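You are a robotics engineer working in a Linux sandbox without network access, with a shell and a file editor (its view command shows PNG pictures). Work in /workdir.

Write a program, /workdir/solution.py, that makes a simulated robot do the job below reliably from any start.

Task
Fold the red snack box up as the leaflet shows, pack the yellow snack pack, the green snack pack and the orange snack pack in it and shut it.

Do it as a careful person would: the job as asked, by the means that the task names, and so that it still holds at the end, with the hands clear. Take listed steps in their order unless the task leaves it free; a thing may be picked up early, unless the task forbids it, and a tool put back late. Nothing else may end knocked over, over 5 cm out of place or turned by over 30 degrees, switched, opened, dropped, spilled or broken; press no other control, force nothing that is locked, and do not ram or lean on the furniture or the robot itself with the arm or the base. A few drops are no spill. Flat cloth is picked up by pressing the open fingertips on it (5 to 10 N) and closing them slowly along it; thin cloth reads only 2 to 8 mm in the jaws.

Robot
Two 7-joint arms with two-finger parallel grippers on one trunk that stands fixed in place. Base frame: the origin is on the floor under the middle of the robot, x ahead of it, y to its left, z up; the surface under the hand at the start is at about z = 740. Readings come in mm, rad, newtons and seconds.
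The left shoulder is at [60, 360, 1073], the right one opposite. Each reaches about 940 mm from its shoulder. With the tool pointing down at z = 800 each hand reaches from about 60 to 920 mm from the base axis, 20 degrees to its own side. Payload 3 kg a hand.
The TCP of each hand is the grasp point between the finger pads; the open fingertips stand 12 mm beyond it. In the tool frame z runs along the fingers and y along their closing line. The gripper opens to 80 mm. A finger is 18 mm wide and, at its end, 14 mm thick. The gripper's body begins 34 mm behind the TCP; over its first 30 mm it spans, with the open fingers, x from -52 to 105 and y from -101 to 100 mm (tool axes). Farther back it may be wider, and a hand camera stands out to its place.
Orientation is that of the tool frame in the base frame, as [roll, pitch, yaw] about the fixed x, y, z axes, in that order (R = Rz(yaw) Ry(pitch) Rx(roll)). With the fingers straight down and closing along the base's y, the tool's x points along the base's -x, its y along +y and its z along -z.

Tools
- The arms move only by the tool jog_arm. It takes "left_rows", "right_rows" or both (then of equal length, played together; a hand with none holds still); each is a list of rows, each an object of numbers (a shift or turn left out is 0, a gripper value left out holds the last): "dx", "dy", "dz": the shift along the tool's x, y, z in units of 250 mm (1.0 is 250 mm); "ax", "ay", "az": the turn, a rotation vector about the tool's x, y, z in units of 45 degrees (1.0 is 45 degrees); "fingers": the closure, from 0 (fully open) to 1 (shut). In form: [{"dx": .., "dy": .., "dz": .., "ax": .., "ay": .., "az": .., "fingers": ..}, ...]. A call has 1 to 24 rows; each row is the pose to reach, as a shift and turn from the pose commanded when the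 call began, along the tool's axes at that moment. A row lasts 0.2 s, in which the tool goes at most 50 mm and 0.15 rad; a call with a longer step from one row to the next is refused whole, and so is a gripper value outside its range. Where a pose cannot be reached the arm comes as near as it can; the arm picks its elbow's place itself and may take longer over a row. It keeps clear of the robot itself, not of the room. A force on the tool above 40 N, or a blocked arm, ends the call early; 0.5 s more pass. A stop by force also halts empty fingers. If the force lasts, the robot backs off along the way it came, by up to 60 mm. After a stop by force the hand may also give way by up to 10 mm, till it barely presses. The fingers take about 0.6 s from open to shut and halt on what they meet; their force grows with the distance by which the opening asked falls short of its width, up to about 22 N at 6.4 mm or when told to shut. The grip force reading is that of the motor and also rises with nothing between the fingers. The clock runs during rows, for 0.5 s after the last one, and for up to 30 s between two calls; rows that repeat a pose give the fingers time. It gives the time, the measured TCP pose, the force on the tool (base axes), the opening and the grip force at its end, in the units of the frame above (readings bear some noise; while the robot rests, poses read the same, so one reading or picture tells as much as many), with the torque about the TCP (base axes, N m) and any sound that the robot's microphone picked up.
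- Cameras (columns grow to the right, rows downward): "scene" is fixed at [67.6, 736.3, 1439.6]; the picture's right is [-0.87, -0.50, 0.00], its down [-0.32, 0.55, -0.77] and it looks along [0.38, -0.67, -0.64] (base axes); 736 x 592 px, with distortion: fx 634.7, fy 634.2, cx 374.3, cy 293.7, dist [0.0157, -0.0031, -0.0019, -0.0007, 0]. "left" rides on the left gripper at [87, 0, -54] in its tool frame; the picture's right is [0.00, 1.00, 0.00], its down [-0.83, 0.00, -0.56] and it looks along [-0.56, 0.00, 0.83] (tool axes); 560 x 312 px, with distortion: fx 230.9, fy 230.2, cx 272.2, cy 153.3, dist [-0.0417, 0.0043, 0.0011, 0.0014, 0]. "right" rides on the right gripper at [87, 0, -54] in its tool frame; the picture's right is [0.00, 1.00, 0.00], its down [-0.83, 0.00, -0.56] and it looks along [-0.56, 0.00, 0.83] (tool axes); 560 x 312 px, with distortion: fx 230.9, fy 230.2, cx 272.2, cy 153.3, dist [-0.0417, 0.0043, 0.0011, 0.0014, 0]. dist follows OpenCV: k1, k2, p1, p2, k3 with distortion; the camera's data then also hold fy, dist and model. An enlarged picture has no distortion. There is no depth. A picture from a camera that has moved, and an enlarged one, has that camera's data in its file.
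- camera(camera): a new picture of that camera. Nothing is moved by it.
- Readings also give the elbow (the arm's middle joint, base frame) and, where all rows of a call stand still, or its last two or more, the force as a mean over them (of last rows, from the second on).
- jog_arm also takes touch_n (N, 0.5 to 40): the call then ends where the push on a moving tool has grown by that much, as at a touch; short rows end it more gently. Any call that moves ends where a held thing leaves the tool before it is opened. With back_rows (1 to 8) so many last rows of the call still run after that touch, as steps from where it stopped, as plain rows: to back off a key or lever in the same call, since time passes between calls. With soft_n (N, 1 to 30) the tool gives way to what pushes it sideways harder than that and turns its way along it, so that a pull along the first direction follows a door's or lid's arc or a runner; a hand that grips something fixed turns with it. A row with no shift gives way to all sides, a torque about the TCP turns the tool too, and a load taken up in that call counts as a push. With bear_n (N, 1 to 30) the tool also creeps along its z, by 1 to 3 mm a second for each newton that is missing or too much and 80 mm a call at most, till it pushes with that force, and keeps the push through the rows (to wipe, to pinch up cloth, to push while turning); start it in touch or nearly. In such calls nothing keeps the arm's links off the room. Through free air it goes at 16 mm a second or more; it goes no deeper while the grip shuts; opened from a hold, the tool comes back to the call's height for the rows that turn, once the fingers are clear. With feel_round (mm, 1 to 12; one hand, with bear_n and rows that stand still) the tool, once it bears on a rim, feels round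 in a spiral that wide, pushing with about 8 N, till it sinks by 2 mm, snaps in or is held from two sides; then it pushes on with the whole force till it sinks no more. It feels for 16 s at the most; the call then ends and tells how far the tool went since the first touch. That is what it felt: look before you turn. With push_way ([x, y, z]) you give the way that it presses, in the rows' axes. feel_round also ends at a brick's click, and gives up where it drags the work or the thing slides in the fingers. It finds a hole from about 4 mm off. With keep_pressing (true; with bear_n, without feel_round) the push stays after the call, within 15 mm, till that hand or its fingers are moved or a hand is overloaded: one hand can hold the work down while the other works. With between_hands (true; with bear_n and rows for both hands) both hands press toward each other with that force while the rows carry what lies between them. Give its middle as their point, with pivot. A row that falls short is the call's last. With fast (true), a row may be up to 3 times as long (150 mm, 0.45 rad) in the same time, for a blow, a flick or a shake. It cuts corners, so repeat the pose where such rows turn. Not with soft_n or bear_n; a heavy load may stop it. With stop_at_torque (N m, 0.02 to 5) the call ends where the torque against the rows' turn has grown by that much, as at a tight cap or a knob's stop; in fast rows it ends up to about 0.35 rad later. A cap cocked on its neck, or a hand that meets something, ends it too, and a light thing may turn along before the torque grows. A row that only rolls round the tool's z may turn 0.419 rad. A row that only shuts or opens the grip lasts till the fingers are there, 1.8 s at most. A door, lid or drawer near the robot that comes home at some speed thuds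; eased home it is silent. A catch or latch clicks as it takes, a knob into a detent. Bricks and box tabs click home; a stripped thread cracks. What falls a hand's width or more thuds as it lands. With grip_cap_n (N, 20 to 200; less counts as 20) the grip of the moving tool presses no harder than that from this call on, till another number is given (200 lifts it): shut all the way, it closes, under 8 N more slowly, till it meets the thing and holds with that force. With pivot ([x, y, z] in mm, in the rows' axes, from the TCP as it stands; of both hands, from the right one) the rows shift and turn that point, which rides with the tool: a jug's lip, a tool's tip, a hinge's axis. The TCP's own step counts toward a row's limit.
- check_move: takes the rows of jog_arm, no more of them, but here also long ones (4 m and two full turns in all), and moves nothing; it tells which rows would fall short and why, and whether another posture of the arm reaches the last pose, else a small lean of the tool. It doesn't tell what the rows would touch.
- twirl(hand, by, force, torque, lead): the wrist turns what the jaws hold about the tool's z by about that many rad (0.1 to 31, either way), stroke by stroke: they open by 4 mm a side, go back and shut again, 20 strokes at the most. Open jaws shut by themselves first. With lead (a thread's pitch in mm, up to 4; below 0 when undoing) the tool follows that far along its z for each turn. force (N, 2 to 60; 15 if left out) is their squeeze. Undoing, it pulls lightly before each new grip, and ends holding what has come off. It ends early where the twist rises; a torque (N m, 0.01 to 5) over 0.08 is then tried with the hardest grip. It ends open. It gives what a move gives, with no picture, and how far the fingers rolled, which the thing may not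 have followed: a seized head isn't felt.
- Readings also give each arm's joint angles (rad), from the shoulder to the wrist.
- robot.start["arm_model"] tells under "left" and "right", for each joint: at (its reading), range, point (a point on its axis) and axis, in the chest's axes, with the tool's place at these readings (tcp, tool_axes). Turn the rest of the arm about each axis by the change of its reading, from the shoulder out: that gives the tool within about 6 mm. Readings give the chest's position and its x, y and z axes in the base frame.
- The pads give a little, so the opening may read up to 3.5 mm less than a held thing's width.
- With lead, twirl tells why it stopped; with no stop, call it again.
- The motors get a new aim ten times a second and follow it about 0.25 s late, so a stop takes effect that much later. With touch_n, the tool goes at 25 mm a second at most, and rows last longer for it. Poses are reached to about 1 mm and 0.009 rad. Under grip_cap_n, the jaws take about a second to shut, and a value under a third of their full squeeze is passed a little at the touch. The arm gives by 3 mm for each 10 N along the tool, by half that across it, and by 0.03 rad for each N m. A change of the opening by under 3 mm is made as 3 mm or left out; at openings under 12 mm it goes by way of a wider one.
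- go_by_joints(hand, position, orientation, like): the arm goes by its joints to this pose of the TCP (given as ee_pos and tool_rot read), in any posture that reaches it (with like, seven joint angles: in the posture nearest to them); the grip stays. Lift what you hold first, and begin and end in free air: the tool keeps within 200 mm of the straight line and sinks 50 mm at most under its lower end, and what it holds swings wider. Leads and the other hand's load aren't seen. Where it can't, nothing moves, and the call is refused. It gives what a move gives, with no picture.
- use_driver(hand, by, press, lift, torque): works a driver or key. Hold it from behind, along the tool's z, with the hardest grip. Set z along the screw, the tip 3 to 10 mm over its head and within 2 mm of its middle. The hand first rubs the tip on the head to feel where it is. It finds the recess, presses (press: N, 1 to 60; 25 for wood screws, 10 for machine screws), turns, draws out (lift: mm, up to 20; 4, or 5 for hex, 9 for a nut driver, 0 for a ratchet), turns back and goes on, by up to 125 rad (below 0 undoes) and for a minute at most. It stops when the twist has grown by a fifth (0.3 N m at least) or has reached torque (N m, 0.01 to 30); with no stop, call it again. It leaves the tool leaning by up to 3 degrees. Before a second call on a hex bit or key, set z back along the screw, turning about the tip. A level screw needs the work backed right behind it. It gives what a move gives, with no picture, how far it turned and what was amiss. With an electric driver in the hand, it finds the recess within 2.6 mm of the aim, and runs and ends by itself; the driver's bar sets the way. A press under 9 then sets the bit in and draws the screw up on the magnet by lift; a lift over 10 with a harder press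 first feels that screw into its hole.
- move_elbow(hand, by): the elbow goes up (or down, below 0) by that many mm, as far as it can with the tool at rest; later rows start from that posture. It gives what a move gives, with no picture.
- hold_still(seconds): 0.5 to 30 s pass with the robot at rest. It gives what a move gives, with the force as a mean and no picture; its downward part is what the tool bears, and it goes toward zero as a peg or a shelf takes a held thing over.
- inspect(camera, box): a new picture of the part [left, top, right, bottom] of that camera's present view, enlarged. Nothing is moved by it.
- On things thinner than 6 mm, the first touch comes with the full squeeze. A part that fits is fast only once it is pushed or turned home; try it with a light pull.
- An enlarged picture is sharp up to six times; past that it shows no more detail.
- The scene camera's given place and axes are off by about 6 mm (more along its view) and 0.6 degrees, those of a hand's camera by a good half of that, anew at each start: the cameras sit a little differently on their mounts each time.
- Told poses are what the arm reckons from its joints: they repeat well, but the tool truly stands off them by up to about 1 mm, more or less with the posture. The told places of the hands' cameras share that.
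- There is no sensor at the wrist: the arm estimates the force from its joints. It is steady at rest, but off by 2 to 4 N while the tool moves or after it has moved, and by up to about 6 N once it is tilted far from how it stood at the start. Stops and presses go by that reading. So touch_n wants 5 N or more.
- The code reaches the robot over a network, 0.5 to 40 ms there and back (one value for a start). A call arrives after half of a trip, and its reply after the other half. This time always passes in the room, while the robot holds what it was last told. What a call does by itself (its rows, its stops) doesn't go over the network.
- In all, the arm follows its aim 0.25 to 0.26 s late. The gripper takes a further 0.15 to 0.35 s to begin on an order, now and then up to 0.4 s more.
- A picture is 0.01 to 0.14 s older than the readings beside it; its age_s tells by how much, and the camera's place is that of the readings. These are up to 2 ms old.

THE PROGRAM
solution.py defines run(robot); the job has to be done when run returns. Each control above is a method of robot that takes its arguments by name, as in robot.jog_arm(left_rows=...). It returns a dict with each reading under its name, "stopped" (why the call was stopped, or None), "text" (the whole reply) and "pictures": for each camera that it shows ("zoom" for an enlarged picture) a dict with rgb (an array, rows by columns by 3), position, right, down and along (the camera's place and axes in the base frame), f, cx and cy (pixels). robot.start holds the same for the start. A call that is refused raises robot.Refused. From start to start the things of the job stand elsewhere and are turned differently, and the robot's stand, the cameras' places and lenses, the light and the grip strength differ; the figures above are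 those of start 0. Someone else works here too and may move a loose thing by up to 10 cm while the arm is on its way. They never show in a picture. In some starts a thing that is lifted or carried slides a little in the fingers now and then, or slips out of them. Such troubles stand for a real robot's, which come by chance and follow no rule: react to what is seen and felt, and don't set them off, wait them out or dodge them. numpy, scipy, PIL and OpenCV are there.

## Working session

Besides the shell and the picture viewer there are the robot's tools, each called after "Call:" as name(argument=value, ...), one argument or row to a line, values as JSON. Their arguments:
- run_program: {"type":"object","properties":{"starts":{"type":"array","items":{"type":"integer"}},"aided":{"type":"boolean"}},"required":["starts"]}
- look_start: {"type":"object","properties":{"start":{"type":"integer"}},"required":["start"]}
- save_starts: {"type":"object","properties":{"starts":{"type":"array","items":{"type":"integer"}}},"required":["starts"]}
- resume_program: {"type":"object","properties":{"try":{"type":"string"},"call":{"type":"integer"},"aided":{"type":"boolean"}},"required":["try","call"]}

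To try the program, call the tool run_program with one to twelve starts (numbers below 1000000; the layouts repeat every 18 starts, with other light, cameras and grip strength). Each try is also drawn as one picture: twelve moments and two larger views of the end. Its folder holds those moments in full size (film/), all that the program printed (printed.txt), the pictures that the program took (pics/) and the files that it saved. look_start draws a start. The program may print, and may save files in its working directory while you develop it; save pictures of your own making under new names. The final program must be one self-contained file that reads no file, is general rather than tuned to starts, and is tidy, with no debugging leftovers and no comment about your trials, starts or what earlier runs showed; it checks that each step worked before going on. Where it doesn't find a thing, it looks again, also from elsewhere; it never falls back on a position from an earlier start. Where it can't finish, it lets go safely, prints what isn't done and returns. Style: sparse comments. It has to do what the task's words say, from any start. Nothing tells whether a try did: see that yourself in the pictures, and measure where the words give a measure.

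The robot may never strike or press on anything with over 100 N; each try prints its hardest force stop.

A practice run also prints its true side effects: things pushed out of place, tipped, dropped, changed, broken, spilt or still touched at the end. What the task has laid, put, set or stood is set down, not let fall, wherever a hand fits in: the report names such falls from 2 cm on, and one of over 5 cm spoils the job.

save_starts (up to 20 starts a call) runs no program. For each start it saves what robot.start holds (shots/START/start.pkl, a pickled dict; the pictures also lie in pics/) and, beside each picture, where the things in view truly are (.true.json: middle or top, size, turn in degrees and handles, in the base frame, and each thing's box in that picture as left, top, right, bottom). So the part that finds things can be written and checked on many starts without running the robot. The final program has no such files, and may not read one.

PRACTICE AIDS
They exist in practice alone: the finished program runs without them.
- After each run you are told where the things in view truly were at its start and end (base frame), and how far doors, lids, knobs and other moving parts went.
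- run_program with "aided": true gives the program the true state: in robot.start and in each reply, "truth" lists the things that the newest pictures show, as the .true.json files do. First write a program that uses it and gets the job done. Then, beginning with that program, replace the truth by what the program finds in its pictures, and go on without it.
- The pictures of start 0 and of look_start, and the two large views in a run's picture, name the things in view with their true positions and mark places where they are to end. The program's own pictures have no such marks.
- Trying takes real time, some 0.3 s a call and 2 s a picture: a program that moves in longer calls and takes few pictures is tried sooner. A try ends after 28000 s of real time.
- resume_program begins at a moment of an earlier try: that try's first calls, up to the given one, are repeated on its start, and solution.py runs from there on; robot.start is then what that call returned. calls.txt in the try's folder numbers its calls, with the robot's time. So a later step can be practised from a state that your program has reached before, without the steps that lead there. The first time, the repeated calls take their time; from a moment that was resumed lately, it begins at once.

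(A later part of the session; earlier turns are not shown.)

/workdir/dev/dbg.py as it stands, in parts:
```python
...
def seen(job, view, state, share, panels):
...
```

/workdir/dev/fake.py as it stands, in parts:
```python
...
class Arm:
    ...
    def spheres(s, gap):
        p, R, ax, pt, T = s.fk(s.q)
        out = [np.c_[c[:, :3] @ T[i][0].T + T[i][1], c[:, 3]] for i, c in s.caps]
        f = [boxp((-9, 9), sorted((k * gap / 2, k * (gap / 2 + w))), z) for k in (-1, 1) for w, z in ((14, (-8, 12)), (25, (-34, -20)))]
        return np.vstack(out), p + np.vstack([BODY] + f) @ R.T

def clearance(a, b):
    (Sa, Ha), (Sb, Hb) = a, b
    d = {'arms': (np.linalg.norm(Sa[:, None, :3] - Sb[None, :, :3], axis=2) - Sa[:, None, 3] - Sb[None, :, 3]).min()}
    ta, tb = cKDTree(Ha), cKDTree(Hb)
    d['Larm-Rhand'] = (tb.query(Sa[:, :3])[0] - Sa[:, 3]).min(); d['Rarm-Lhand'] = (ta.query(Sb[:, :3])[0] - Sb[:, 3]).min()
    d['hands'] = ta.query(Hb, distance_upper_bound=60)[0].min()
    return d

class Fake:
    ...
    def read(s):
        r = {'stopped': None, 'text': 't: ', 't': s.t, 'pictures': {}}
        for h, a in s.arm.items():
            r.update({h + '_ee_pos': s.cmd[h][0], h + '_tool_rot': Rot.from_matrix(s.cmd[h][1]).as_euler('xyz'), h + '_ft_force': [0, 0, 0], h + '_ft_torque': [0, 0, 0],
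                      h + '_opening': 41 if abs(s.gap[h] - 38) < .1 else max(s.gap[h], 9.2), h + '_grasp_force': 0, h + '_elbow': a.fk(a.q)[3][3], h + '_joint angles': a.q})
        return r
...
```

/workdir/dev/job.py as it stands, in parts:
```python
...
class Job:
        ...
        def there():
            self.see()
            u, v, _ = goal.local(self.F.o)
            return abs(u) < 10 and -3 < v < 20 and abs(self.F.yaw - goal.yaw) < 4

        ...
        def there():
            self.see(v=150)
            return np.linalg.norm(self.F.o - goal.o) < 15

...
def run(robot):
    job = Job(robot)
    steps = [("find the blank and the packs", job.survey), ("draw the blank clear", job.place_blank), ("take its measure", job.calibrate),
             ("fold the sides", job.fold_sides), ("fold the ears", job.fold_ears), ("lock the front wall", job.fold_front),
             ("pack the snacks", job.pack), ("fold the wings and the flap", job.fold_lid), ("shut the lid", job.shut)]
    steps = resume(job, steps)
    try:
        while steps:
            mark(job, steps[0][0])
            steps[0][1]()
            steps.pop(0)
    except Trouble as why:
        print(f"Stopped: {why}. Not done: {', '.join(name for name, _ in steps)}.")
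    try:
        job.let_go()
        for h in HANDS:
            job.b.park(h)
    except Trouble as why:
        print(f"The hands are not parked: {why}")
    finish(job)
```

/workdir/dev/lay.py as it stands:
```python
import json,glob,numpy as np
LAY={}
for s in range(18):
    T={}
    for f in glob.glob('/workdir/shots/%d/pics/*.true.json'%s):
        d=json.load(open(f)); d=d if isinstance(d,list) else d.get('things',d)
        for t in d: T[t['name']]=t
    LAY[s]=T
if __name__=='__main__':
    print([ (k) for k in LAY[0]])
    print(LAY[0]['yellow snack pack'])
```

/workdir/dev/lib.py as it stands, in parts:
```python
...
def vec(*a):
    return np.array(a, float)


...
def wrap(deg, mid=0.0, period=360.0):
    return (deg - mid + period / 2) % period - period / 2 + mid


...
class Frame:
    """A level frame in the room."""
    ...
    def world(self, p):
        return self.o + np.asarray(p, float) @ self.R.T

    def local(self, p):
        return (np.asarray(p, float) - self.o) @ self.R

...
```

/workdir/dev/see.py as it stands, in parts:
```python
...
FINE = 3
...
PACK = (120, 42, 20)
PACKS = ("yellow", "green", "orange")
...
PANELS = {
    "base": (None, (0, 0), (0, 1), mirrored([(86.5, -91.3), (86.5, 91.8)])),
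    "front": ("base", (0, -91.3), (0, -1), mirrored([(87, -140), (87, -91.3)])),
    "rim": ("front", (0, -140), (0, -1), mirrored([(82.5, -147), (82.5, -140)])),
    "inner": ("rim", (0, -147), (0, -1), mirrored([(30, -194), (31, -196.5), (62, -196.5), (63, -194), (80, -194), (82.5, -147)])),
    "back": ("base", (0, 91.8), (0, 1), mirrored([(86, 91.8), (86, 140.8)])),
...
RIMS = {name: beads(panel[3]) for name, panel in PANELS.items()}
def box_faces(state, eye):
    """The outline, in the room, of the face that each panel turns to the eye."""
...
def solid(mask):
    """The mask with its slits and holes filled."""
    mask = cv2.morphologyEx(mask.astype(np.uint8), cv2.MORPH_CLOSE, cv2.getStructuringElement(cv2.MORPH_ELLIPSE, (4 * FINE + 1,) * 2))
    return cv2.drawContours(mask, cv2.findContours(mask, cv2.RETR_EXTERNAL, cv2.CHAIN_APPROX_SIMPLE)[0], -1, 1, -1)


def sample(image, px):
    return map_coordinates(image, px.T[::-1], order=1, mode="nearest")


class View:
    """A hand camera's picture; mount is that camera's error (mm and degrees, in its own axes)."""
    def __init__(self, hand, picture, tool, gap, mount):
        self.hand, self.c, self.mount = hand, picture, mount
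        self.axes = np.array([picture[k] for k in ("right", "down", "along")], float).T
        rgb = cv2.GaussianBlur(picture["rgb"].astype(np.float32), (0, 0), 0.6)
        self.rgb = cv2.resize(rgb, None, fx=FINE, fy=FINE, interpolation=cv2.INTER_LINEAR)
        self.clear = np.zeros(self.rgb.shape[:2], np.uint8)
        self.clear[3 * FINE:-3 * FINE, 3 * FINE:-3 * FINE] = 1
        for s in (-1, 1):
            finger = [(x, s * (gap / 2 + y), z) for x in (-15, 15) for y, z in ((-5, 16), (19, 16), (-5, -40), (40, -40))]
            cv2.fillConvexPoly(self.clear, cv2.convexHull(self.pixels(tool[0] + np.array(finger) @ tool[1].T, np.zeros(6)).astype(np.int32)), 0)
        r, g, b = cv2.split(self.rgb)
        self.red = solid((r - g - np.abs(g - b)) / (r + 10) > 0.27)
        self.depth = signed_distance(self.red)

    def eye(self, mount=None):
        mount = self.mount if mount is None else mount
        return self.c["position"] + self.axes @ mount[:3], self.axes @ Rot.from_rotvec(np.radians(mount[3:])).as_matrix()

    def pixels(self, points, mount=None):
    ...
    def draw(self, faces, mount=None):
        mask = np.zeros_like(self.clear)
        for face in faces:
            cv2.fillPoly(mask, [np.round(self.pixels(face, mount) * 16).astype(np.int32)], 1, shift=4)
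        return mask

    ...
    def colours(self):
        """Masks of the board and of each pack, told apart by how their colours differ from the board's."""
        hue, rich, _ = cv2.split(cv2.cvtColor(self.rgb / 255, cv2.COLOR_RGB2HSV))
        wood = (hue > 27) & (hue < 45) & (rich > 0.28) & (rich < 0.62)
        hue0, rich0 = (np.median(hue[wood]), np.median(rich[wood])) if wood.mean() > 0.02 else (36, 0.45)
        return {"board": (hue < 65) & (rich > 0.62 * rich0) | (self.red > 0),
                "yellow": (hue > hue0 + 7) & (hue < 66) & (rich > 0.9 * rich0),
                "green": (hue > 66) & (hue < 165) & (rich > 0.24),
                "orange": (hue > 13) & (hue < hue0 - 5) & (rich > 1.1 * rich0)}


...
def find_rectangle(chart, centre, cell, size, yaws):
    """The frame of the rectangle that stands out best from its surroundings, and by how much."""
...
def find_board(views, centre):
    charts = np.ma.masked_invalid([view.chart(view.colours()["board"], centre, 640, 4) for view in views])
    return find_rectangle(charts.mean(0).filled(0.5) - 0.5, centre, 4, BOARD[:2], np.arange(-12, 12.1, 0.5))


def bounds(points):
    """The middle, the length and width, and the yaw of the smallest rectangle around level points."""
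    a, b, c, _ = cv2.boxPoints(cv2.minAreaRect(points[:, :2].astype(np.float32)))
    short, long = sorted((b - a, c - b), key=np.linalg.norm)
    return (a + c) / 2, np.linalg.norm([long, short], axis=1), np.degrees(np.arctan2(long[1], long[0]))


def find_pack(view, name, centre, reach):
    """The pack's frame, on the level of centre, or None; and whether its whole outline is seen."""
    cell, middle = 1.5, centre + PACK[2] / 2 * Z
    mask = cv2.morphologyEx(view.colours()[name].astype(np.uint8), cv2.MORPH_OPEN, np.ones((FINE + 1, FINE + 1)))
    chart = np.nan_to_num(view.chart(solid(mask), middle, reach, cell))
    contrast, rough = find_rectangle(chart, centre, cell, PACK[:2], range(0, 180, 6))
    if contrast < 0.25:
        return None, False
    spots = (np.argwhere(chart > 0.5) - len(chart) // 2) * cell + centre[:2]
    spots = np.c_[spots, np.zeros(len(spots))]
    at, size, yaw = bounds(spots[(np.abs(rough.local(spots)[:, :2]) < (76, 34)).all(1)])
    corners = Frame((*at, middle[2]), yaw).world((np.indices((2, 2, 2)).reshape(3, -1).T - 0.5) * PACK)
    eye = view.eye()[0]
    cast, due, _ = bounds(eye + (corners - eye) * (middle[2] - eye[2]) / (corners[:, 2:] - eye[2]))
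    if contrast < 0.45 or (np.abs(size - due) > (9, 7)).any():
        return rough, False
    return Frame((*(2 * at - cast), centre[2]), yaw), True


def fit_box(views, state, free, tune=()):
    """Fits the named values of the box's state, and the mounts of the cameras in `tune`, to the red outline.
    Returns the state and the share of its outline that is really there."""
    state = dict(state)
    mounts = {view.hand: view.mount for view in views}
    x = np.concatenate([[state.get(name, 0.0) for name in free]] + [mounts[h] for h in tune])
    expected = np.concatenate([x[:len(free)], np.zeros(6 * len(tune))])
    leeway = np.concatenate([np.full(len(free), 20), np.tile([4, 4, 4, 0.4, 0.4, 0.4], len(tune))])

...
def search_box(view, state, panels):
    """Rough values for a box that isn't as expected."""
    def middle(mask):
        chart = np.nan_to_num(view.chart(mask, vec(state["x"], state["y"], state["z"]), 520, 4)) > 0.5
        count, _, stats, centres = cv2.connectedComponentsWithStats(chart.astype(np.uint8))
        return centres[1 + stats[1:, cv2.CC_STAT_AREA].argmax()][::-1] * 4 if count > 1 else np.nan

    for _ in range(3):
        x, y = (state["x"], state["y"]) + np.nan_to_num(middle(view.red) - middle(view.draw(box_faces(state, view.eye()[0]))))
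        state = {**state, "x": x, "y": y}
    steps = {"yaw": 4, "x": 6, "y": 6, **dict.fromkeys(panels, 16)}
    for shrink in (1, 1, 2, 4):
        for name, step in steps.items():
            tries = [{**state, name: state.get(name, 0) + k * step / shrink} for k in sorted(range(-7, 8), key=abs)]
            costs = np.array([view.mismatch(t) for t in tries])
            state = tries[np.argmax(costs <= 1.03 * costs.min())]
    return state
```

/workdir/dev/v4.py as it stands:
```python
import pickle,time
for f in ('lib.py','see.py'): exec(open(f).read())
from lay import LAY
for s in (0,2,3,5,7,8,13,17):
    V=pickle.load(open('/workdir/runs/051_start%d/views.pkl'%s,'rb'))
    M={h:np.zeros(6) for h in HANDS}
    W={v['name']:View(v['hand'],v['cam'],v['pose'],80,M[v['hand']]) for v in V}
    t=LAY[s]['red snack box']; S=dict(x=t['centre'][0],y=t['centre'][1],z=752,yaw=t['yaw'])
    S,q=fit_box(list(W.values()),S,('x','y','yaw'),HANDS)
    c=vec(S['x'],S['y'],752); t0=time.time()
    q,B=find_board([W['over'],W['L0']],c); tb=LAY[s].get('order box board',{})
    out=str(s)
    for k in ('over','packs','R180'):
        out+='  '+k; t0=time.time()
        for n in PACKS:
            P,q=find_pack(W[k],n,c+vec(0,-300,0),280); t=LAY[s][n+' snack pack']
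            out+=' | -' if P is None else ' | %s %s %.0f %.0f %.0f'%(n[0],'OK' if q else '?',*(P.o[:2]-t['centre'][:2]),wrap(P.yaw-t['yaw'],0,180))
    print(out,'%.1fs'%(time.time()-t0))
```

View /workdir/runs/052_start4/film.png

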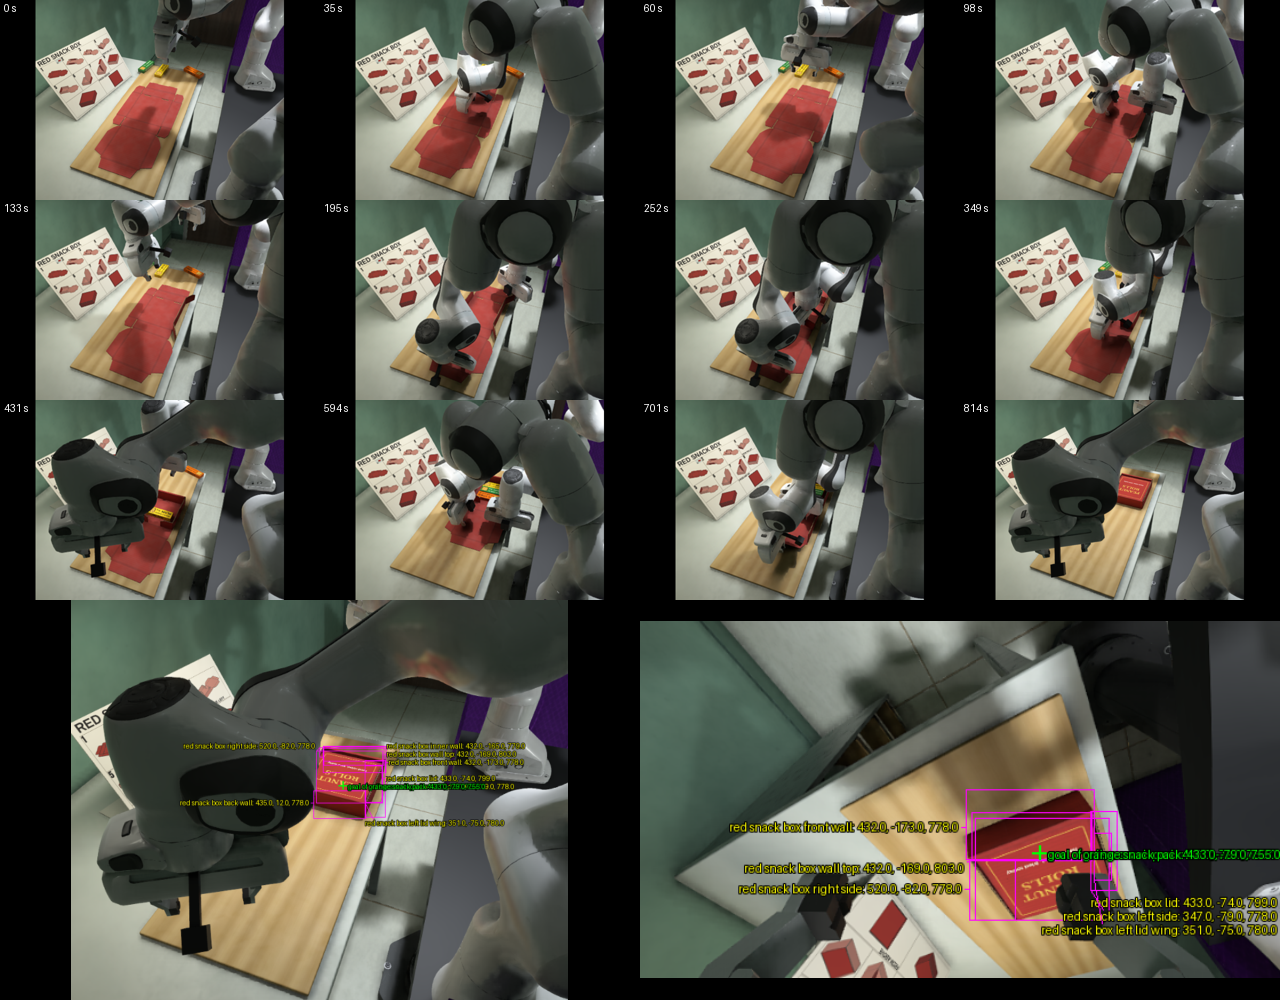

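```bash
cd /workdir/dev && grep -n "lock the front\|force on the tool\|FAIL\|goal\|SEE#\(6\|7\|8\|9\|1[0-9]\) " ../runs/052_start3/printed.txt | cut -c1-200 | head -40; awk '$1>440 && $1<479' ../runs/052_start3/joints.txt | awk '$2=="left"' | tail -1;  awk '$1>440 && $1<478' ../runs/052_start3/joints.txt | tail -2; cat > k2.py <<'E'
from fake import *
import sys
L=[l.split() for l in open('../runs/052_start3/joints.txt')]
l=[x for x in L if x[1]=='left' and float(x[0])<478][-1]; r=[x for x in L if x[1]=='right' and float(x[0])<478][-1]
A,B=Arm('left'),Arm('right'); A.q=np.array(l[2:9],float); B.q=np.array(r[2:9],float)
a,b=A.spheres(80),B.spheres(34); print(clearance(a,b))
D=np.linalg.norm(a[0][:,None,:3]-b[0][None,:,:3],axis=2)-a[0][:,None,3]-b[0][None,:,3]; i,j=np.unravel_index(D.argmin(),D.shape); print(a[0][i].round(),b[0][j].round())
E
python3 k2.py
```

```text
11:goal [356.5 220.5 752. ] 0.0
14:SEE#7 l share 0.45 at 366.1 213.4 -2.6 err -5.9 -2.6 -0.6 
15:SEE#8 l share 0.83 at 367.5 211.8 -2.4 err -4.5 -4.2 -0.4 
18:SEE#9 l share 0.42 at 357.9 218.0 -2.0 err -7.1 -3.0 0.0 
19:SEE#10 l share 0.81 at 359.0 216.6 -1.8 err -6.0 -4.4 0.2 
22:SEE#11 l share 0.40 at 357.6 220.7 -1.8 err -6.4 -3.3 0.2 
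23:SEE#12 l share 0.81 at 358.8 219.0 -1.6 err -5.2 -5.0 0.4 
25:SEE#19 r share 0.92 at 363.3 223.5 -1.6 err -0.7 -0.5 0.4 
28:   ! t=133.6 stopped in row 6 (left hand): the force on the tool passed its limit at 40 N (the readings are from after the stop); the commanded pose is now the measured one
29:stand the near side up: stopped in row 6 (left hand): the force on the tool passed its limit at 40 N (the readings are from after the stop); the commanded pose is now the measured one
30:FAIL call 96 t=134 box 366,223,753 y-2 t0 
85:=== lock the front wall call 218 t=395
86:   ! t=400.5 stopped in row 4 (left hand): the force on the tool passed its limit at 40 N (the readings are from after the stop); the commanded pose is now the measured one
87:   ! t=404.8 stopped in row 4 (right hand): the force on the tool passed its limit at 40 N (the readings are from after the stop); the commanded pose is now the measured one
107:lock the front wall: out of reach
108:FAIL call 243 t=431 box 375,232,753 y-1 t0 
122:lock the front wall: out of reach
123:FAIL call 275 t=478 box 376,232,753 y-1 t0 IW=13
137:lock the front wall: out of reach
138:FAIL call 307 t=525 box 377,248,753 y-2 t0 WT=91
140:Stopped: could not lock the front wall. Not done: lock the front wall, pack the snacks, fold the wings and the flap, shut the lid.
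457.2 left 0.178 0.269 -0.038 2.854 0.550 0.023 -0.433 221.000 334.000 1355.900 391.300 359.700 766.500 -1.409 0.002 0.091
476.8 right 0.475 0.639 0.464 2.236 -0.365 0.010 1.206 263.100 -214.000 1283.200 360.100 152.600 799.000 -1.466 -0.596 -23.288
477.8 right 0.476 0.639 0.463 2.236 -0.365 0.014 1.206 263.100 -214.000 1283.200 360.300 151.600 798.100 -1.524 -0.615 -23.116
{'arms': np.float64(142.45149709954427), 'Larm-Rhand': np.float64(79.42800643371987), 'Rarm-Lhand': np.float64(127.95309472725461), 'hands': np.float64(29.10179702537797)}
[311. 325. 973.  50.] [359.  97. 926.  46.]
```

```bash
cd /workdir && sed -n '26,50p;85,92p' runs/052_start3/printed.txt | cut -c1-190; grep -n "" runs/052_start3/calls.txt | sed -n '92,97p;219,228p' | cut -c1-150;  awk '$1>125 && $1<136' runs/052_start3/joints.txt | cut -c1-140; awk '$1>395 && $1<406' runs/052_start3/joints.txt | cut -c1-140
```

```text
{'left': array([4.5, 1.8, 6.8, 0. , 0.1, 0.1]), 'right': array([-0.1, -0.6, -1.3, -0.1,  0. ,  0.2])}
=== fold the sides call 89 t=118
   ! t=133.6 stopped in row 6 (left hand): the force on the tool passed its limit at 40 N (the readings are from after the stop); the commanded pose is now the measured one
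stand the near side up: stopped in row 6 (left hand): the force on the tool passed its limit at 40 N (the readings are from after the stop); the commanded pose is now the measured one
FAIL call 96 t=134 box 366,223,753 y-2 t0 
SEE#20 l share 0.98 at 372.1 224.4 -1.0 err -0.9 -0.6 0.0 nS=3(-0) nFE=-2(0) nBE=-2(0)
   elbow t=166 right swing 21 at [ 206. -134. 1258.]
in z0=-3.8 t=170 [-45.5   9.6  -3.4] F[-5.6 -0.3 -0.6] box 374,225,753 y-1 t0 
up t=172 [-27.2   9.   31.7] F[-8.2 -0.8 -0.9] box 377,224,753 y-1 t0 nS=46
out t=174 box 377,224,753 y-1 t0 nS=19
53 t=177 [-26.    9.5  31.8] F[-7.7  1.3 -0.5] box 377,224,753 y-1 t0 nS=46
   ! t=183.9 right off by [-1.3  0.4 12.7] F [-10.4 -12.   25.2]
top t=184 [37.3  9.3 22.5] F[-10.4 -12.   25.2] box 378,224,753 y-1 t0 nS=148 nFE=-30 nBE=-30
held t=187 [39.9  9.5 17.9] F[-5.9 -5.4 14.8] box 378,224,753 y-1 t0 nS=157 nFE=-65 nBE=-60
rest t=190 box 378,224,753 y-1 t0 nS=89 nFE=-33 nBE=-30
   elbow t=200 right swing 0 at [   1. -362. 1394.]
SEE#21 l share 0.95 at 375.8 224.2 -1.1 err -0.2 -0.8 -0.1 nS=90(89) nFE=16(-33) nBE=-31(-30)
   elbow t=214 right swing 23 at [ 221. -182. 1294.]
in z0=0.1 t=223 [-47.1   8.7   1.3] F[10.  -1.4 -2.9] box 376,226,753 y-1 t0 fS=3
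up t=226 [-27.4   7.4  37.2] F[8.5 2.5 0.5] box 375,227,753 y-1 t0 fS=52
out t=228 box 375,227,753 y-1 t0 fS=22
53 t=230 [-25.8   8.3  31.6] F[ 6.6  0.8 -4.8] box 375,227,754 y-1 t1 fS=50
   ! t=237.3 left off by [ 4.4  0.2 12.5] F [-0.2  6.7 31.4]
top t=237 [34.2  8.7 22.3] F[-0.2  6.7 31.4] box 375,227,753 y-1 t0 fS=149 fFE=-33 fBE=-33
held t=241 [36.2  8.7 18.3] F[-0.4  3.5 22.3] box 375,227,753 y-1 t0 fS=156 fFE=-56 fBE=-63
=== lock the front wall call 218 t=395
   ! t=400.5 stopped in row 4 (left hand): the force on the tool passed its limit at 40 N (the readings are from after the stop); the commanded pose is now the measured one
   ! t=404.8 stopped in row 4 (right hand): the force on the tool passed its limit at 40 N (the readings are from after the stop); the commanded pose is now the measured one
in z0=0.5 t=406 [ -12.3 -204.9    0.5] F[-0.2 -3.7  1.2] box 375,231,753 y-1 t0 
   elbow t=408 right swing 17 at [ 258. -272. 1317.]
18 t=408 [ -11.7 -199.4   27.1] F[-1.  -2.  -3.1] box 375,232,753 y-1 t0 
55 t=410 [ -12.4 -155.9   68.5] F[ 0.3 -1.7 -1.1] box 375,232,753 y-1 t0 
90 t=413 [ -12.8 -129.1   65.7] F[-0.6 -1.4 -1.3] box 375,232,753 y-1 t0 
92:92 127.3 s jog_arm
93:93 128.8 s jog_arm
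94:94 130.2 s jog_arm
95:95 131.7 s jog_arm
96:96 133.6 s jog_arm
97:97 133.6 s inspect
219:219 394.6 s camera
220:220 397.7 s jog_arm
221:221 399.2 s jog_arm
222:222 400.5 s jog_arm
223:223 402.0 s jog_arm
224:224 403.5 s jog_arm
225:225 404.8 s jog_arm
226:226 406.5 s jog_arm
227:227 408.2 s jog_arm
228:228 410.4 s jog_arm
125.9 left 0.239 0.335 0.094 2.525 0.119 0.621 -2.946 234.100 309.000 1344.000 416.800 222.500 774.700 -181.755 19.981 -0.810
127.3 left 0.236 0.351 0.098 2.524 0.119 0.606 -2.948 239.200 308.900 1342.100 416.800 222.500 769.300 -181.735 19.984 -0.693
128.8 left 0.234 0.353 0.099 2.524 0.117 0.604 -2.948 239.100 309.200 1341.100 416.800 222.500 768.900 -181.782 19.871 -0.651
130.2 right 1.323 0.658 0.002 1.976 -0.009 0.510 -0.211 122.900 -109.000 1272.000 207.300 225.800 769.600 88.384 -0.199 0.235
131.7 right 1.323 0.682 0.002 1.969 -0.010 0.494 -0.209 123.900 -105.000 1266.000 206.700 225.900 759.100 88.384 -0.199 0.235
133.6 right 1.306 0.686 0.003 1.960 -0.010 0.497 -0.223 129.100 -105.100 1265.000 217.200 225.800 759.200 88.327 -0.201 0.178
134.7 left 0.234 0.351 0.099 2.522 0.115 0.607 -2.946 239.100 309.200 1341.100 417.300 222.400 769.400 -181.735 19.984 -0.693
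397.7 left 0.288 -0.374 -0.326 2.920 -0.213 0.585 0.134 27.100 396.900 1395.900 393.100 355.900 913.800 -1.524 -0.115 -0.031
397.7 right 0.269 0.199 0.585 2.447 -0.216 0.543 1.054 173.000 -280.900 1369.200 370.300 12.500 873.400 -1.294 0.119 0.203
399.2 left 0.239 0.241 -0.089 2.862 0.515 0.045 -0.387 212.900 330.200 1359.900 392.800 354.300 772.900 -1.524 0.002 0.091
400.5 left 0.202 0.267 -0.047 2.854 0.534 0.026 -0.403 220.100 331.200 1355.900 392.700 353.800 766.900 -1.524 -0.001 -0.034
402.0 left 0.188 0.271 -0.035 2.852 0.541 0.019 -0.410 220.800 332.100 1356.100 392.700 353.800 766.700 -1.524 -0.169 0.096
403.5 right 0.457 0.473 0.353 2.417 -0.522 0.323 1.297 237.900 -240.100 1319.000 357.300 10.900 769.700 -1.294 0.119 0.203
404.8 right 0.469 0.485 0.339 2.412 -0.532 0.311 1.304 240.800 -237.800 1315.900 358.000 11.200 764.500 -1.180 0.116 0.089
```

```bash
cd /workdir/dev && cat > vv.py <<'E'
import pickle,glob,sys
for f in ('lib.py','see.py','fold.py','pack.py'): exec(open(f).read())
np.set_printoptions(precision=1,suppress=True)
def load(run): return pickle.load(open(glob.glob('/workdir/runs/%s*/views.pkl'%run)[0],'rb'))
def view(e): return View(e['hand'],e['cam'],e['pose'],e['gap'],e['mount'].copy())
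def crop(V,im,c,r):
    p=V.pixels(np.array([c],float))[0].astype(int); im=cv2.copyMakeBorder(im,r,r,r,r,cv2.BORDER_CONSTANT); return im[p[1]:p[1]+2*r,p[0]:p[0]+2*r]
def masks(V):
    C=V.colours(); m=(V.rgb*0.35).astype(np.uint8)
    for n,c in (('yellow',(255,255,0)),('green',(0,255,0)),('orange',(255,120,0))): m[C[n]]=c
    return m
def save(ims,cols,w):
    ims=[cv2.resize(np.asarray(i,np.uint8),(w,int(w*i.shape[0]/i.shape[1])),interpolation=cv2.INTER_AREA) for i in ims]
    while len(ims)%cols: ims.append(ims[0]*0)
    cv2.imwrite('/tmp/m.png',np.vstack([np.hstack(ims[i:i+cols]) for i in range(0,len(ims),cols)])[...,::-1])
E
cat > v6.py <<'E'
from vv import *
L=load('052_start4'); ims=[]
for k in (16,17,18,19,22,34):
    V=view(L[k]); s=L[k]['state']; c=(s['x'],s['y'],760)
    ims.append(crop(V,V.rgb,c,330))
    if k>20: ims.append(crop(V,masks(V),c,330))
save(ims,4,350)
E
python3 v6.py
```

```text
(no output)
```

View /tmp/m.png

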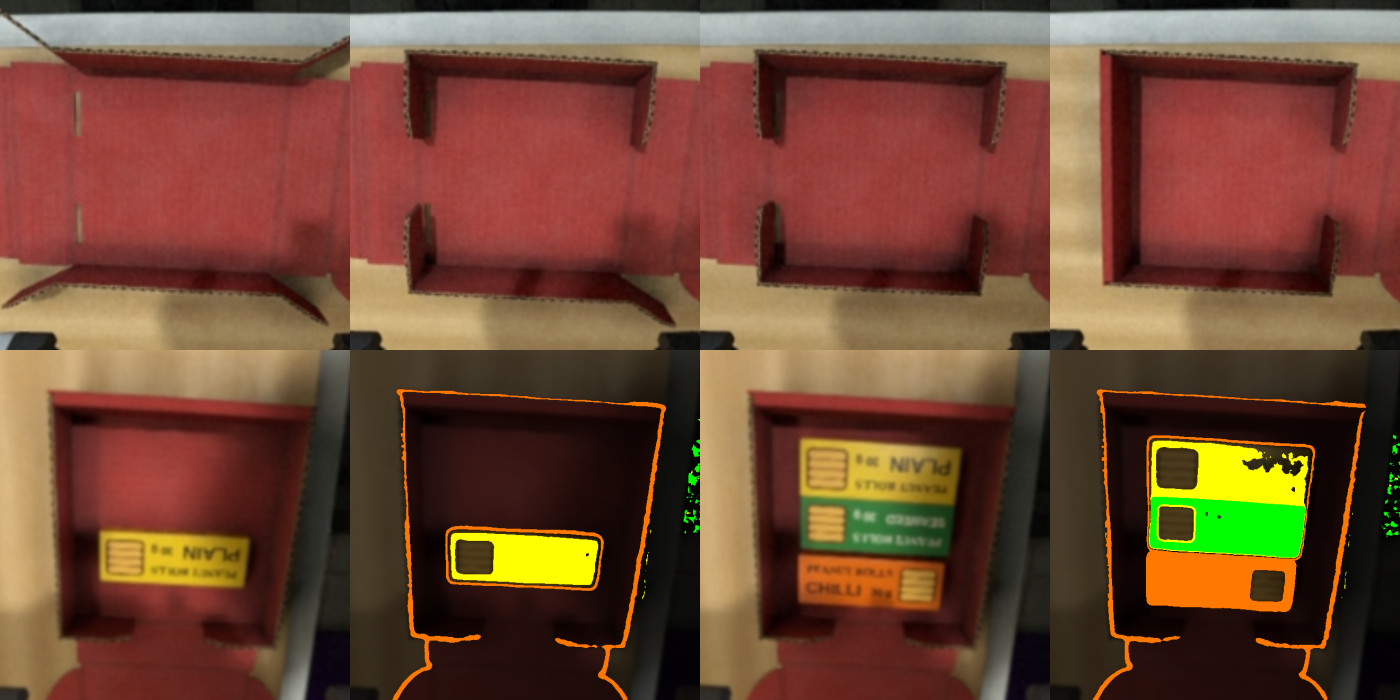

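```bash
cd /workdir/dev && python3 - <<'E'
s=open('see.py').read()
s=s.replace('''        self.red = solid((r - g - np.abs(g - b)) / (r + 10) > 0.27)
''','''        self.redness = (r - g - np.abs(g - b)) / (r + 10)
        self.red = solid(self.redness > 0.27)
''')
s=s.replace('''    mask = cv2.morphologyEx(view.colours()[name].astype(np.uint8), cv2.MORPH_OPEN, np.ones((FINE + 1, FINE + 1)))
    chart = np.nan_to_num(view.chart(solid(mask), middle, reach, cell))
''','''    mask = cv2.morphologyEx(view.colours()[name].astype(np.uint8), cv2.MORPH_OPEN, np.ones((FINE + 2, FINE + 2)))
    chart = np.nan_to_num(view.chart(mask, middle, reach, cell))
''')
s=s.replace("if contrast < 0.25:","if contrast < 0.27:").replace("if contrast < 0.45 or","if contrast < 0.42 or")
s=s.replace("< 1.5))\n    for view","< 2))\n    for view")
s+='''

def ear_angle(view, state, name):
    """The angle of an ear that stands over red card, from its brown top edge; None where it isn't there."""
    u, v = np.abs(RIMS[name]).T
    top, angles = (u > 132) & (v > 97), np.arange(20, 141, 2)
    edges = [box_faces({**state, name: a}, view.eye()[0])[list(PANELS).index(name)][top] for a in angles]
    redness = np.array([sample(view.redness, view.pixels(edge)).mean() for edge in edges])
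    dip = np.minimum(redness[:-10], redness[10:]) - redness[5:-5]
    return angles[5 + dip.argmax()] if dip.max() > 0.06 else None
'''
open('see.py','w').write(s)
E
cat > v7.py <<'E'
from vv import *
src=open('see.py').read(); exec(src[src.index('def ear_angle'):].replace("return angles[5 + dip.argmax()] if dip.max() > 0.06 else None","return '%d/%.2f'%(angles[5+dip.argmax()],dip.max())"))
for run in sys.argv[1:]:
  L=load(run)
  for k,e in enumerate(L):
    if e['stage'] in('fold the sides','fold the ears') and 'state' in e:
        V=view(e); print(run,k,[(ear_angle(V,e['state'],a+' '+w+' ear'), round(e['truth'].get(n+' '+w+' ear',{}).get('now',-999))) for w in ('front','back') for a,n in (('near','left'),('far','right'))])
E
python3 v7.py 052_start4 052_start3; cat > v8.py <<'E'
from vv import *
for run in sys.argv[1:]:
  L=load(run)
  for k,e in enumerate(L):
    if e['hand']=='right' and e['stage']!='take its measure':
        V=view(e); T=e['truth']; eye,ax=V.eye(); d=e['pose'][1]@vec(-0.44,0,0.9); c=eye+d*(752-eye[2])/d[2]; out='%s %d'%(run,k)
        for n in PACKS:
            P,w=find_pack(V,n,c,260); t=T[n]
            out+=' | -' if P is None else ' | %s %s %.0f %.0f %.0f'%(n[0],'OK' if w else '?',*(P.o[:2]-t['centre'][:2]),wrap(P.yaw-t['yaw'],0,180))
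        print(out)
E
python3 v8.py 052_start4; python3 v4.py
```

```text
052_start4 15 [('118/0.08', -34), ('110/0.01', 0), ('100/0.01', -31), ('102/0.01', 0)]
052_start4 16 [('116/0.08', -34), ('114/0.05', -29), ('102/0.01', -31), ('130/0.01', -32)]
052_start4 17 [('86/0.29', 89), ('86/0.14', 89), ('86/0.26', 89), ('30/0.04', -32)]
052_start4 18 [('86/0.31', 89), ('86/0.25', 89), ('86/0.27', 89), ('86/0.20', 89)]
052_start3 20 [('86/0.04', 0), ('118/0.01', 0), ('106/0.01', 0), ('112/0.01', 0)]
052_start3 21 [('118/0.07', -33), ('116/0.01', 0), ('98/0.01', -30), ('110/0.01', 0)]
052_start3 22 [('118/0.09', -33), ('114/0.02', -29), ('98/0.01', -30), ('130/0.01', -32)]
052_start3 23 [('84/0.25', 88), ('86/0.17', 88), ('86/0.24', 90), ('30/-0.01', -32)]
052_start3 24 [('84/0.26', 88), ('86/0.20', 88), ('86/0.24', 90), ('86/0.16', 88)]
052_start4 5 | y OK 1 -2 -0 | g OK 3 -3 -1 | o ? -5 -3 -29
052_start4 21 | y OK -1 0 1 | g OK 0 -1 -1 | o ? 20 -6 1
052_start4 22 | y OK 1 2 -0 | - | -
052_start4 23 | y OK 0 -0 0 | - | -
052_start4 24 | y OK -0 -0 -0 | - | -
052_start4 25 | - | g OK 0 -0 -0 | -
052_start4 26 | y OK 1 0 -0 | g OK -1 2 0 | -
052_start4 27 | y OK 0 1 -0 | g OK 0 1 -1 | -
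052_start4 28 | y OK -2 -4 -0 | g OK -2 -2 -1 | -
052_start4 29 | - | g OK -0 -1 -1 | -
052_start4 30 | - | - | -
052_start4 31 | - | - | o OK 3 1 -0
052_start4 32 | - | - | o OK 2 0 0
052_start4 33 | y OK -1 1 -1 | g OK -1 1 -1 | o ? 18 1 9
052_start4 34 | y ? -0 2 -3 | g OK -1 2 -1 | o ? 16 -0 9
0  over | y OK 4 -8 -0 | g OK -0 -1 0 | o ? -2 8 -1  packs | y OK 4 -1 -0 | g OK 0 1 0 | o ? -29 33 -55  R180 | - | g OK -1 -3 -0 | o ? 1 -21 41 0.7s
2  over | y OK 2 -4 0 | g OK 0 -1 -0 | o OK -0 1 1  packs | y OK 2 0 -0 | g OK 1 0 -0 | o OK -0 2 0  R180 | - | g OK -0 -1 -0 | o OK -2 1 0 0.5s
3  over | y OK 2 -5 0 | g OK -0 -1 -0 | -  packs | y OK 3 2 -0 | g OK -1 1 0 | o OK -1 -1 1  R180 | y OK -0 -1 -0 | g OK -1 -2 1 | o ? 2 5 16 0.7s
5  over | y ? -59 -6 -62 | - | o OK 1 3 1  packs | y OK 1 -1 1 | g ? 140 -191 -17 | o ? -8 21 14  R180 | y ? -26 -12 -2 | g ? -7 -2 1 | o ? -18 39 62 0.9s
7  over | y ? 1 10 3 | g ? -3 8 0 | o OK 2 1 1  packs | y ? 1 -2 3 | g ? 39 -115 -90 | o ? 3 16 -2  R180 | y OK -1 -1 0 | - | o ? 1 11 -2 0.7s
8  over | y ? 6 -26 3 | g OK -0 -2 -0 | o OK -0 -1 -1  packs | y OK 1 1 -1 | g ? 220 -135 -88 | o ? 15 -2 7  R180 | y OK -1 -3 0 | g OK -2 -1 0 | o ? 12 2 -17 0.6s
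13  over | y ? 1 -27 2 | g OK -1 -3 -1 | o OK 0 3 1  packs | y OK 1 2 -2 | g OK -1 1 -0 | o ? 6 -14 2  R180 | y ? -6 -6 -4 | g OK -1 -1 -1 | o OK 4 1 2 1.0s
17  over | y OK 4 -5 1 | g ? 0 -26 -2 | o OK 1 -0 1  packs | y OK 3 0 -0 | g ? 3 7 -2 | o ? 11 10 0  R180 | y OK 1 -5 0 | g ? -3 -22 -2 | o ? 8 14 -12 0.8s
```

```bash
cd /workdir/dev && python3 - <<'E'
s=open('see.py').read()
s=s.replace('''    mask = cv2.morphologyEx(view.colours()[name].astype(np.uint8), cv2.MORPH_OPEN, np.ones((FINE + 2, FINE + 2)))
    chart = np.nan_to_num(view.chart(mask, middle, reach, cell))
''','''    chart = cv2.morphologyEx((view.chart(view.colours()[name], middle, reach, cell) > 0.5).astype(np.uint8), cv2.MORPH_CLOSE, np.ones((3, 3)))
    # Fill in the print, then drop the thin fringes that edges between other colours give.
    _, holes, stats, _ = cv2.connectedComponentsWithStats(1 - chart, connectivity=4)
    chart[stats[holes, cv2.CC_STAT_AREA] < 2200 / cell ** 2] = 1
    chart = cv2.morphologyEx(chart, cv2.MORPH_OPEN, np.ones((5, 5))).astype(float)
''')
s=s.replace("dip.max() > 0.06","dip.max() > 0.11")
open('see.py','w').write(s)
E
sed -i 's/dip.max() > 0.06 else/dip.max() > 0.11 else/' v7.py; python3 v8.py 052_start4; python3 v4.py
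```

```text
052_start4 5 | y OK 1 -2 -0 | g OK 3 -3 -1 | o ? -29 9 1
052_start4 21 | y ? -3 -18 -2 | g OK 1 0 -1 | o ? 23 -8 1
052_start4 22 | y OK 1 2 -0 | - | -
052_start4 23 | y OK 0 -0 0 | - | -
052_start4 24 | y OK -0 -0 -0 | - | -
052_start4 25 | - | g ? -13 -16 18 | -
052_start4 26 | y OK 1 0 -0 | g OK 0 2 0 | -
052_start4 27 | y ? -0 2 -3 | g OK 0 1 -1 | -
052_start4 28 | y OK -2 -4 -0 | g OK -2 -2 -0 | -
052_start4 29 | y ? 10 -0 -3 | g OK -0 -1 -1 | -
052_start4 30 | - | - | -
052_start4 31 | - | - | o OK -1 3 -0
052_start4 32 | - | - | o OK 0 1 0
052_start4 33 | y OK 0 0 -1 | g OK -0 1 -1 | o OK 0 3 1
052_start4 34 | y ? 1 0 -3 | g OK -0 2 -1 | o OK 1 3 -0
0  over | y OK 4 -8 -0 | g OK -0 -3 0 | o ? -0 8 -1  packs | y OK 4 -1 -0 | g OK 0 4 0 | o ? -23 39 -55  R180 | - | g OK -1 -3 -0 | o OK -1 -0 -0 0.6s
2  over | y OK 2 -4 0 | g OK 0 -2 -0 | o OK -1 -1 1  packs | y OK 2 0 -0 | g OK 1 0 0 | o OK -1 1 0  R180 | - | g OK -0 -2 -0 | o OK -2 -1 1 0.7s
3  over | y OK 2 -5 0 | g OK -0 -2 -0 | -  packs | y ? 7 -2 -3 | g OK -0 1 0 | o OK -1 -1 -0  R180 | y ? -6 10 -3 | g OK -1 -1 1 | o ? 9 12 -2 0.6s
5  over | y ? -60 -2 -62 | - | o OK 1 2 0  packs | y OK 1 -1 1 | g ? 140 -191 -17 | o OK -1 4 2  R180 | y ? -33 -14 -2 | g ? -9 -2 1 | o ? -17 39 62 0.8s
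7  over | y OK 2 -5 -0 | g ? -3 8 0 | o OK 1 -1 1  packs | y OK 2 -2 -1 | g ? -3 -1 0 | o OK -0 1 -0  R180 | y OK -0 -1 0 | - | o ? -5 -7 4 0.7s
8  over | y ? 3 -11 -3 | g OK -0 -3 -0 | o OK -0 -1 -0  packs | y OK 1 1 -1 | g ? 220 -135 -88 | o OK 3 3 -0  R180 | y OK -1 -3 0 | g OK -2 -1 1 | o ? -7 -2 1 0.7s
13  over | y OK -1 -7 1 | g OK -2 -1 -1 | o OK 0 2 1  packs | y OK 1 2 -1 | g OK -1 1 -0 | o ? 4 -14 2  R180 | y ? -6 -6 -4 | g OK -1 -1 -1 | o OK -4 1 8 0.7s
17  over | y OK 4 -5 1 | g OK 2 -3 -0 | o OK 1 -0 1  packs | y OK 3 0 -0 | g ? 3 7 -2 | o OK -1 1 1  R180 | y OK 1 -5 0 | g OK -0 -2 0 | o ? 26 23 -6 0.5s
```

```bash
cd /workdir/dev && cat > v6.py <<'E'
from vv import *
L=load('052_start4'); ims=[]
def add(V,c,r): ims.extend([crop(V,V.rgb,c,r),crop(V,masks(V),c,r)])
for k,n,r in ((5,'orange',200),(21,'orange',330),(21,'yellow',330),(25,'green',330)):
    V=view(L[k]); add(V,L[k]['truth'][n]['centre'],r)
from lay import LAY
for s,k,n in ((5,'packs','green'),(5,'R180','yellow'),(0,'packs','orange'),(8,'packs','green'),(13,'packs','orange'),(17,'R180','orange'),(3,'R180','yellow'),(7,'R180','orange')):
    v=[v for v in pickle.load(open('/workdir/runs/051_start%d/views.pkl'%s,'rb')) if v['name']==k][0]
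    V=View(v['hand'],v['cam'],v['pose'],80,np.zeros(6)); add(V,LAY[s][n+' snack pack']['centre'],200)
save(ims,6,220)
E
python3 v6.py
```

```text
(no output)
```

View /tmp/m.png

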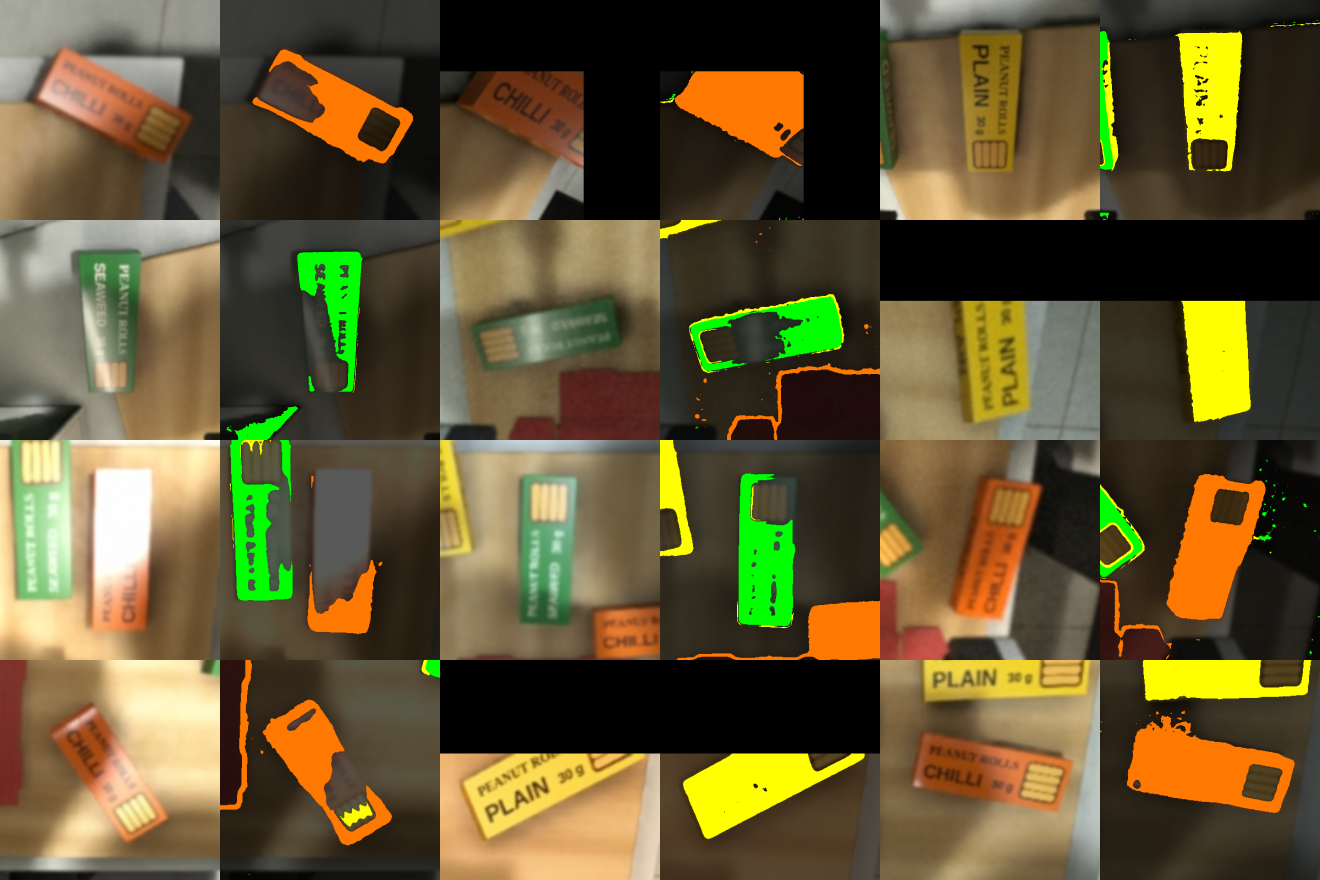

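```bash
cd /workdir/dev && python3 - <<'E'
s=open('see.py').read()
i=s.index('def find_pack'); j=s.index('def fit_box')
s=s[:i]+'''def find_pack(view, name, centre, reach):
    """The pack's frame, on the level of centre, or None; and whether its whole outline is seen."""
    cell, middle = 1.5, centre + PACK[2] / 2 * Z
    raw = (view.chart(view.colours()[name], middle, reach, cell) > 0.5).astype(np.uint8)
    # Fill in the print, then drop the fringes of edges between other colours, and what is too large.
    body = cv2.morphologyEx(raw, cv2.MORPH_CLOSE, np.ones((3, 3)))
    body[areas(1 - body) < 3500 / cell ** 2] = 1
    body = cv2.morphologyEx(body, cv2.MORPH_OPEN, np.ones((5, 5)))
    body[areas(body) > 11000 / cell ** 2] = 0
    contrast, rough = find_rectangle((body + (body | raw)) / 2, centre, cell, PACK[:2], range(0, 180, 6))
    if contrast < 0.27:
        return None, False
    eye = view.eye()[0]
    for mask in (body, cv2.morphologyEx(body | raw, cv2.MORPH_OPEN, np.ones((2, 2)))):
        spots = np.insert((np.argwhere(mask) - len(mask) // 2) * cell + centre[:2], 2, 0, axis=1)
        spots = spots[(np.abs(rough.local(spots)[:, :2]) < (85, 34)).all(1)]
        if len(spots) * cell ** 2 > 2500:
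            at, size, yaw = bounds(spots)
            corners = Frame((*at, middle[2]), yaw).world((np.indices((2, 2, 2)).reshape(3, -1).T - 0.5) * PACK)
            cast, due, _ = bounds(eye + (corners - eye) * (middle[2] - eye[2]) / (corners[:, 2:] - eye[2]))
            if (np.abs(size - due) < (9, 7)).all():
                return Frame((*(2 * at - cast), centre[2]), yaw), True
    return rough, False


'''+s[j:]
s=s.replace('''def bounds(points):''','''def areas(mask):
    """For each cell, the size of the patch that it belongs to."""
    _, patches, stats, _ = cv2.connectedComponentsWithStats(mask, connectivity=4)
    return stats[patches, cv2.CC_STAT_AREA]


def bounds(points):''')
s=s.replace('hue, rich, _ = cv2.split','hue, rich, bright = cv2.split').replace('(hue < 165) & (rich > 0.24),','(hue < 165) & (rich > 0.2) & (bright > 0.13),')
s=s.replace('''        count, _, stats, centres = cv2.connectedComponentsWithStats(chart.astype(np.uint8))
        return centres[1 + stats[1:, cv2.CC_STAT_AREA].argmax()][::-1] * 4 if count > 1 else np.nan
''','''        sizes = areas(chart.astype(np.uint8)) * chart
        return np.argwhere(sizes == sizes.max()).mean(0) * 4
''').replace('np.nan_to_num(middle(view.red) - middle(view.draw(box_faces(state, view.eye()[0]))))','middle(view.red) - middle(view.draw(box_faces(state, view.eye()[0])))').replace("chart = np.nan_to_num(view.chart(mask, vec(state[\"x\"], state[\"y\"], state[\"z\"]), 520, 4)) > 0.5","chart = view.chart(mask, vec(state[\"x\"], state[\"y\"], state[\"z\"]), 520, 4) > 0.5")
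open('see.py','w').write(s)
E
python3 v8.py 052_start4; python3 v4.py
```

```text
052_start4 5 | y OK 1 -2 -0 | g OK 2 -3 -1 | o OK -4 2 1
052_start4 21 | y OK 1 2 0 | g OK 1 -1 -1 | o ? 10 -2 1
052_start4 22 | y OK 1 2 -0 | - | -
052_start4 23 | y OK 0 -0 0 | - | -
052_start4 24 | y OK -0 -0 -0 | - | -
052_start4 25 | - | g ? 129 -101 -84 | -
052_start4 26 | y OK 1 0 -0 | g OK 0 2 0 | -
052_start4 27 | y ? -0 2 -3 | g OK 1 1 -1 | -
052_start4 28 | y OK -2 -4 -0 | g OK -2 -2 -0 | -
052_start4 29 | y ? 24 -2 -3 | g OK -0 -1 -1 | -
052_start4 30 | - | g ? -20 12 21 | -
052_start4 31 | - | g OK 210 -511 -87 | o OK -1 3 -0
052_start4 32 | - | - | o OK 0 1 0
052_start4 33 | y OK 0 0 -1 | g OK 0 1 -1 | o OK 0 3 1
052_start4 34 | y ? 1 0 -3 | g OK 0 2 -1 | o OK 1 3 -0
0  over | y OK 4 -8 -0 | g OK 0 -3 0 | o ? -2 8 -1  packs | y OK 4 -1 -0 | g OK 0 1 0 | o ? -5 51 -55  R180 | - | g OK -1 -3 -0 | o OK -1 -0 -0 0.9s
2  over | y OK 2 -4 0 | g OK 0 -2 -0 | o OK -1 -1 1  packs | y OK 2 0 -0 | g OK 1 0 0 | o OK -1 1 0  R180 | - | g OK -0 -2 -0 | o OK -2 -1 1 0.8s
3  over | y OK 2 -5 0 | g OK -0 -2 -0 | -  packs | y OK 4 3 -0 | g OK -0 1 0 | o OK -1 -1 -0  R180 | y OK 1 2 -0 | g OK -1 -1 1 | o ? 2 5 16 0.8s
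5  over | y ? -59 -6 -62 | g OK 36 -221 -17 | o OK 1 2 0  packs | y OK 1 -1 1 | g ? 138 -191 -17 | o OK -1 4 2  R180 | y ? -33 -14 -2 | g OK -5 -2 -0 | o ? -32 40 62 0.7s
7  over | y OK 2 -5 -0 | g ? -3 10 0 | o OK 1 -1 1  packs | y OK 2 -2 -1 | g ? 43 -115 -90 | o OK -0 1 -0  R180 | y OK -0 -1 0 | - | o ? -5 -7 4 0.7s
8  over | y ? 3 -11 -3 | g OK -0 -3 -0 | o OK -0 -1 -0  packs | y OK 1 1 -1 | g ? 220 -135 -88 | o OK 3 3 -0  R180 | y OK -1 -3 0 | g OK -2 -1 1 | o ? -7 -2 1 0.7s
13  over | y OK -1 -7 1 | g OK -2 -1 -1 | o OK 0 1 1  packs | y OK 1 2 -1 | g OK -1 1 -0 | o ? 4 -14 2  R180 | y ? -6 -6 -4 | g OK -1 -1 -1 | o OK -4 1 8 0.7s
17  over | y OK 4 -5 1 | g OK 2 -3 -0 | o OK 1 -0 1  packs | y OK 3 0 -0 | g ? 3 7 -2 | o OK -1 1 1  R180 | y OK 1 -5 0 | g OK -0 -2 -0 | o ? 13 16 -12 0.6s
```

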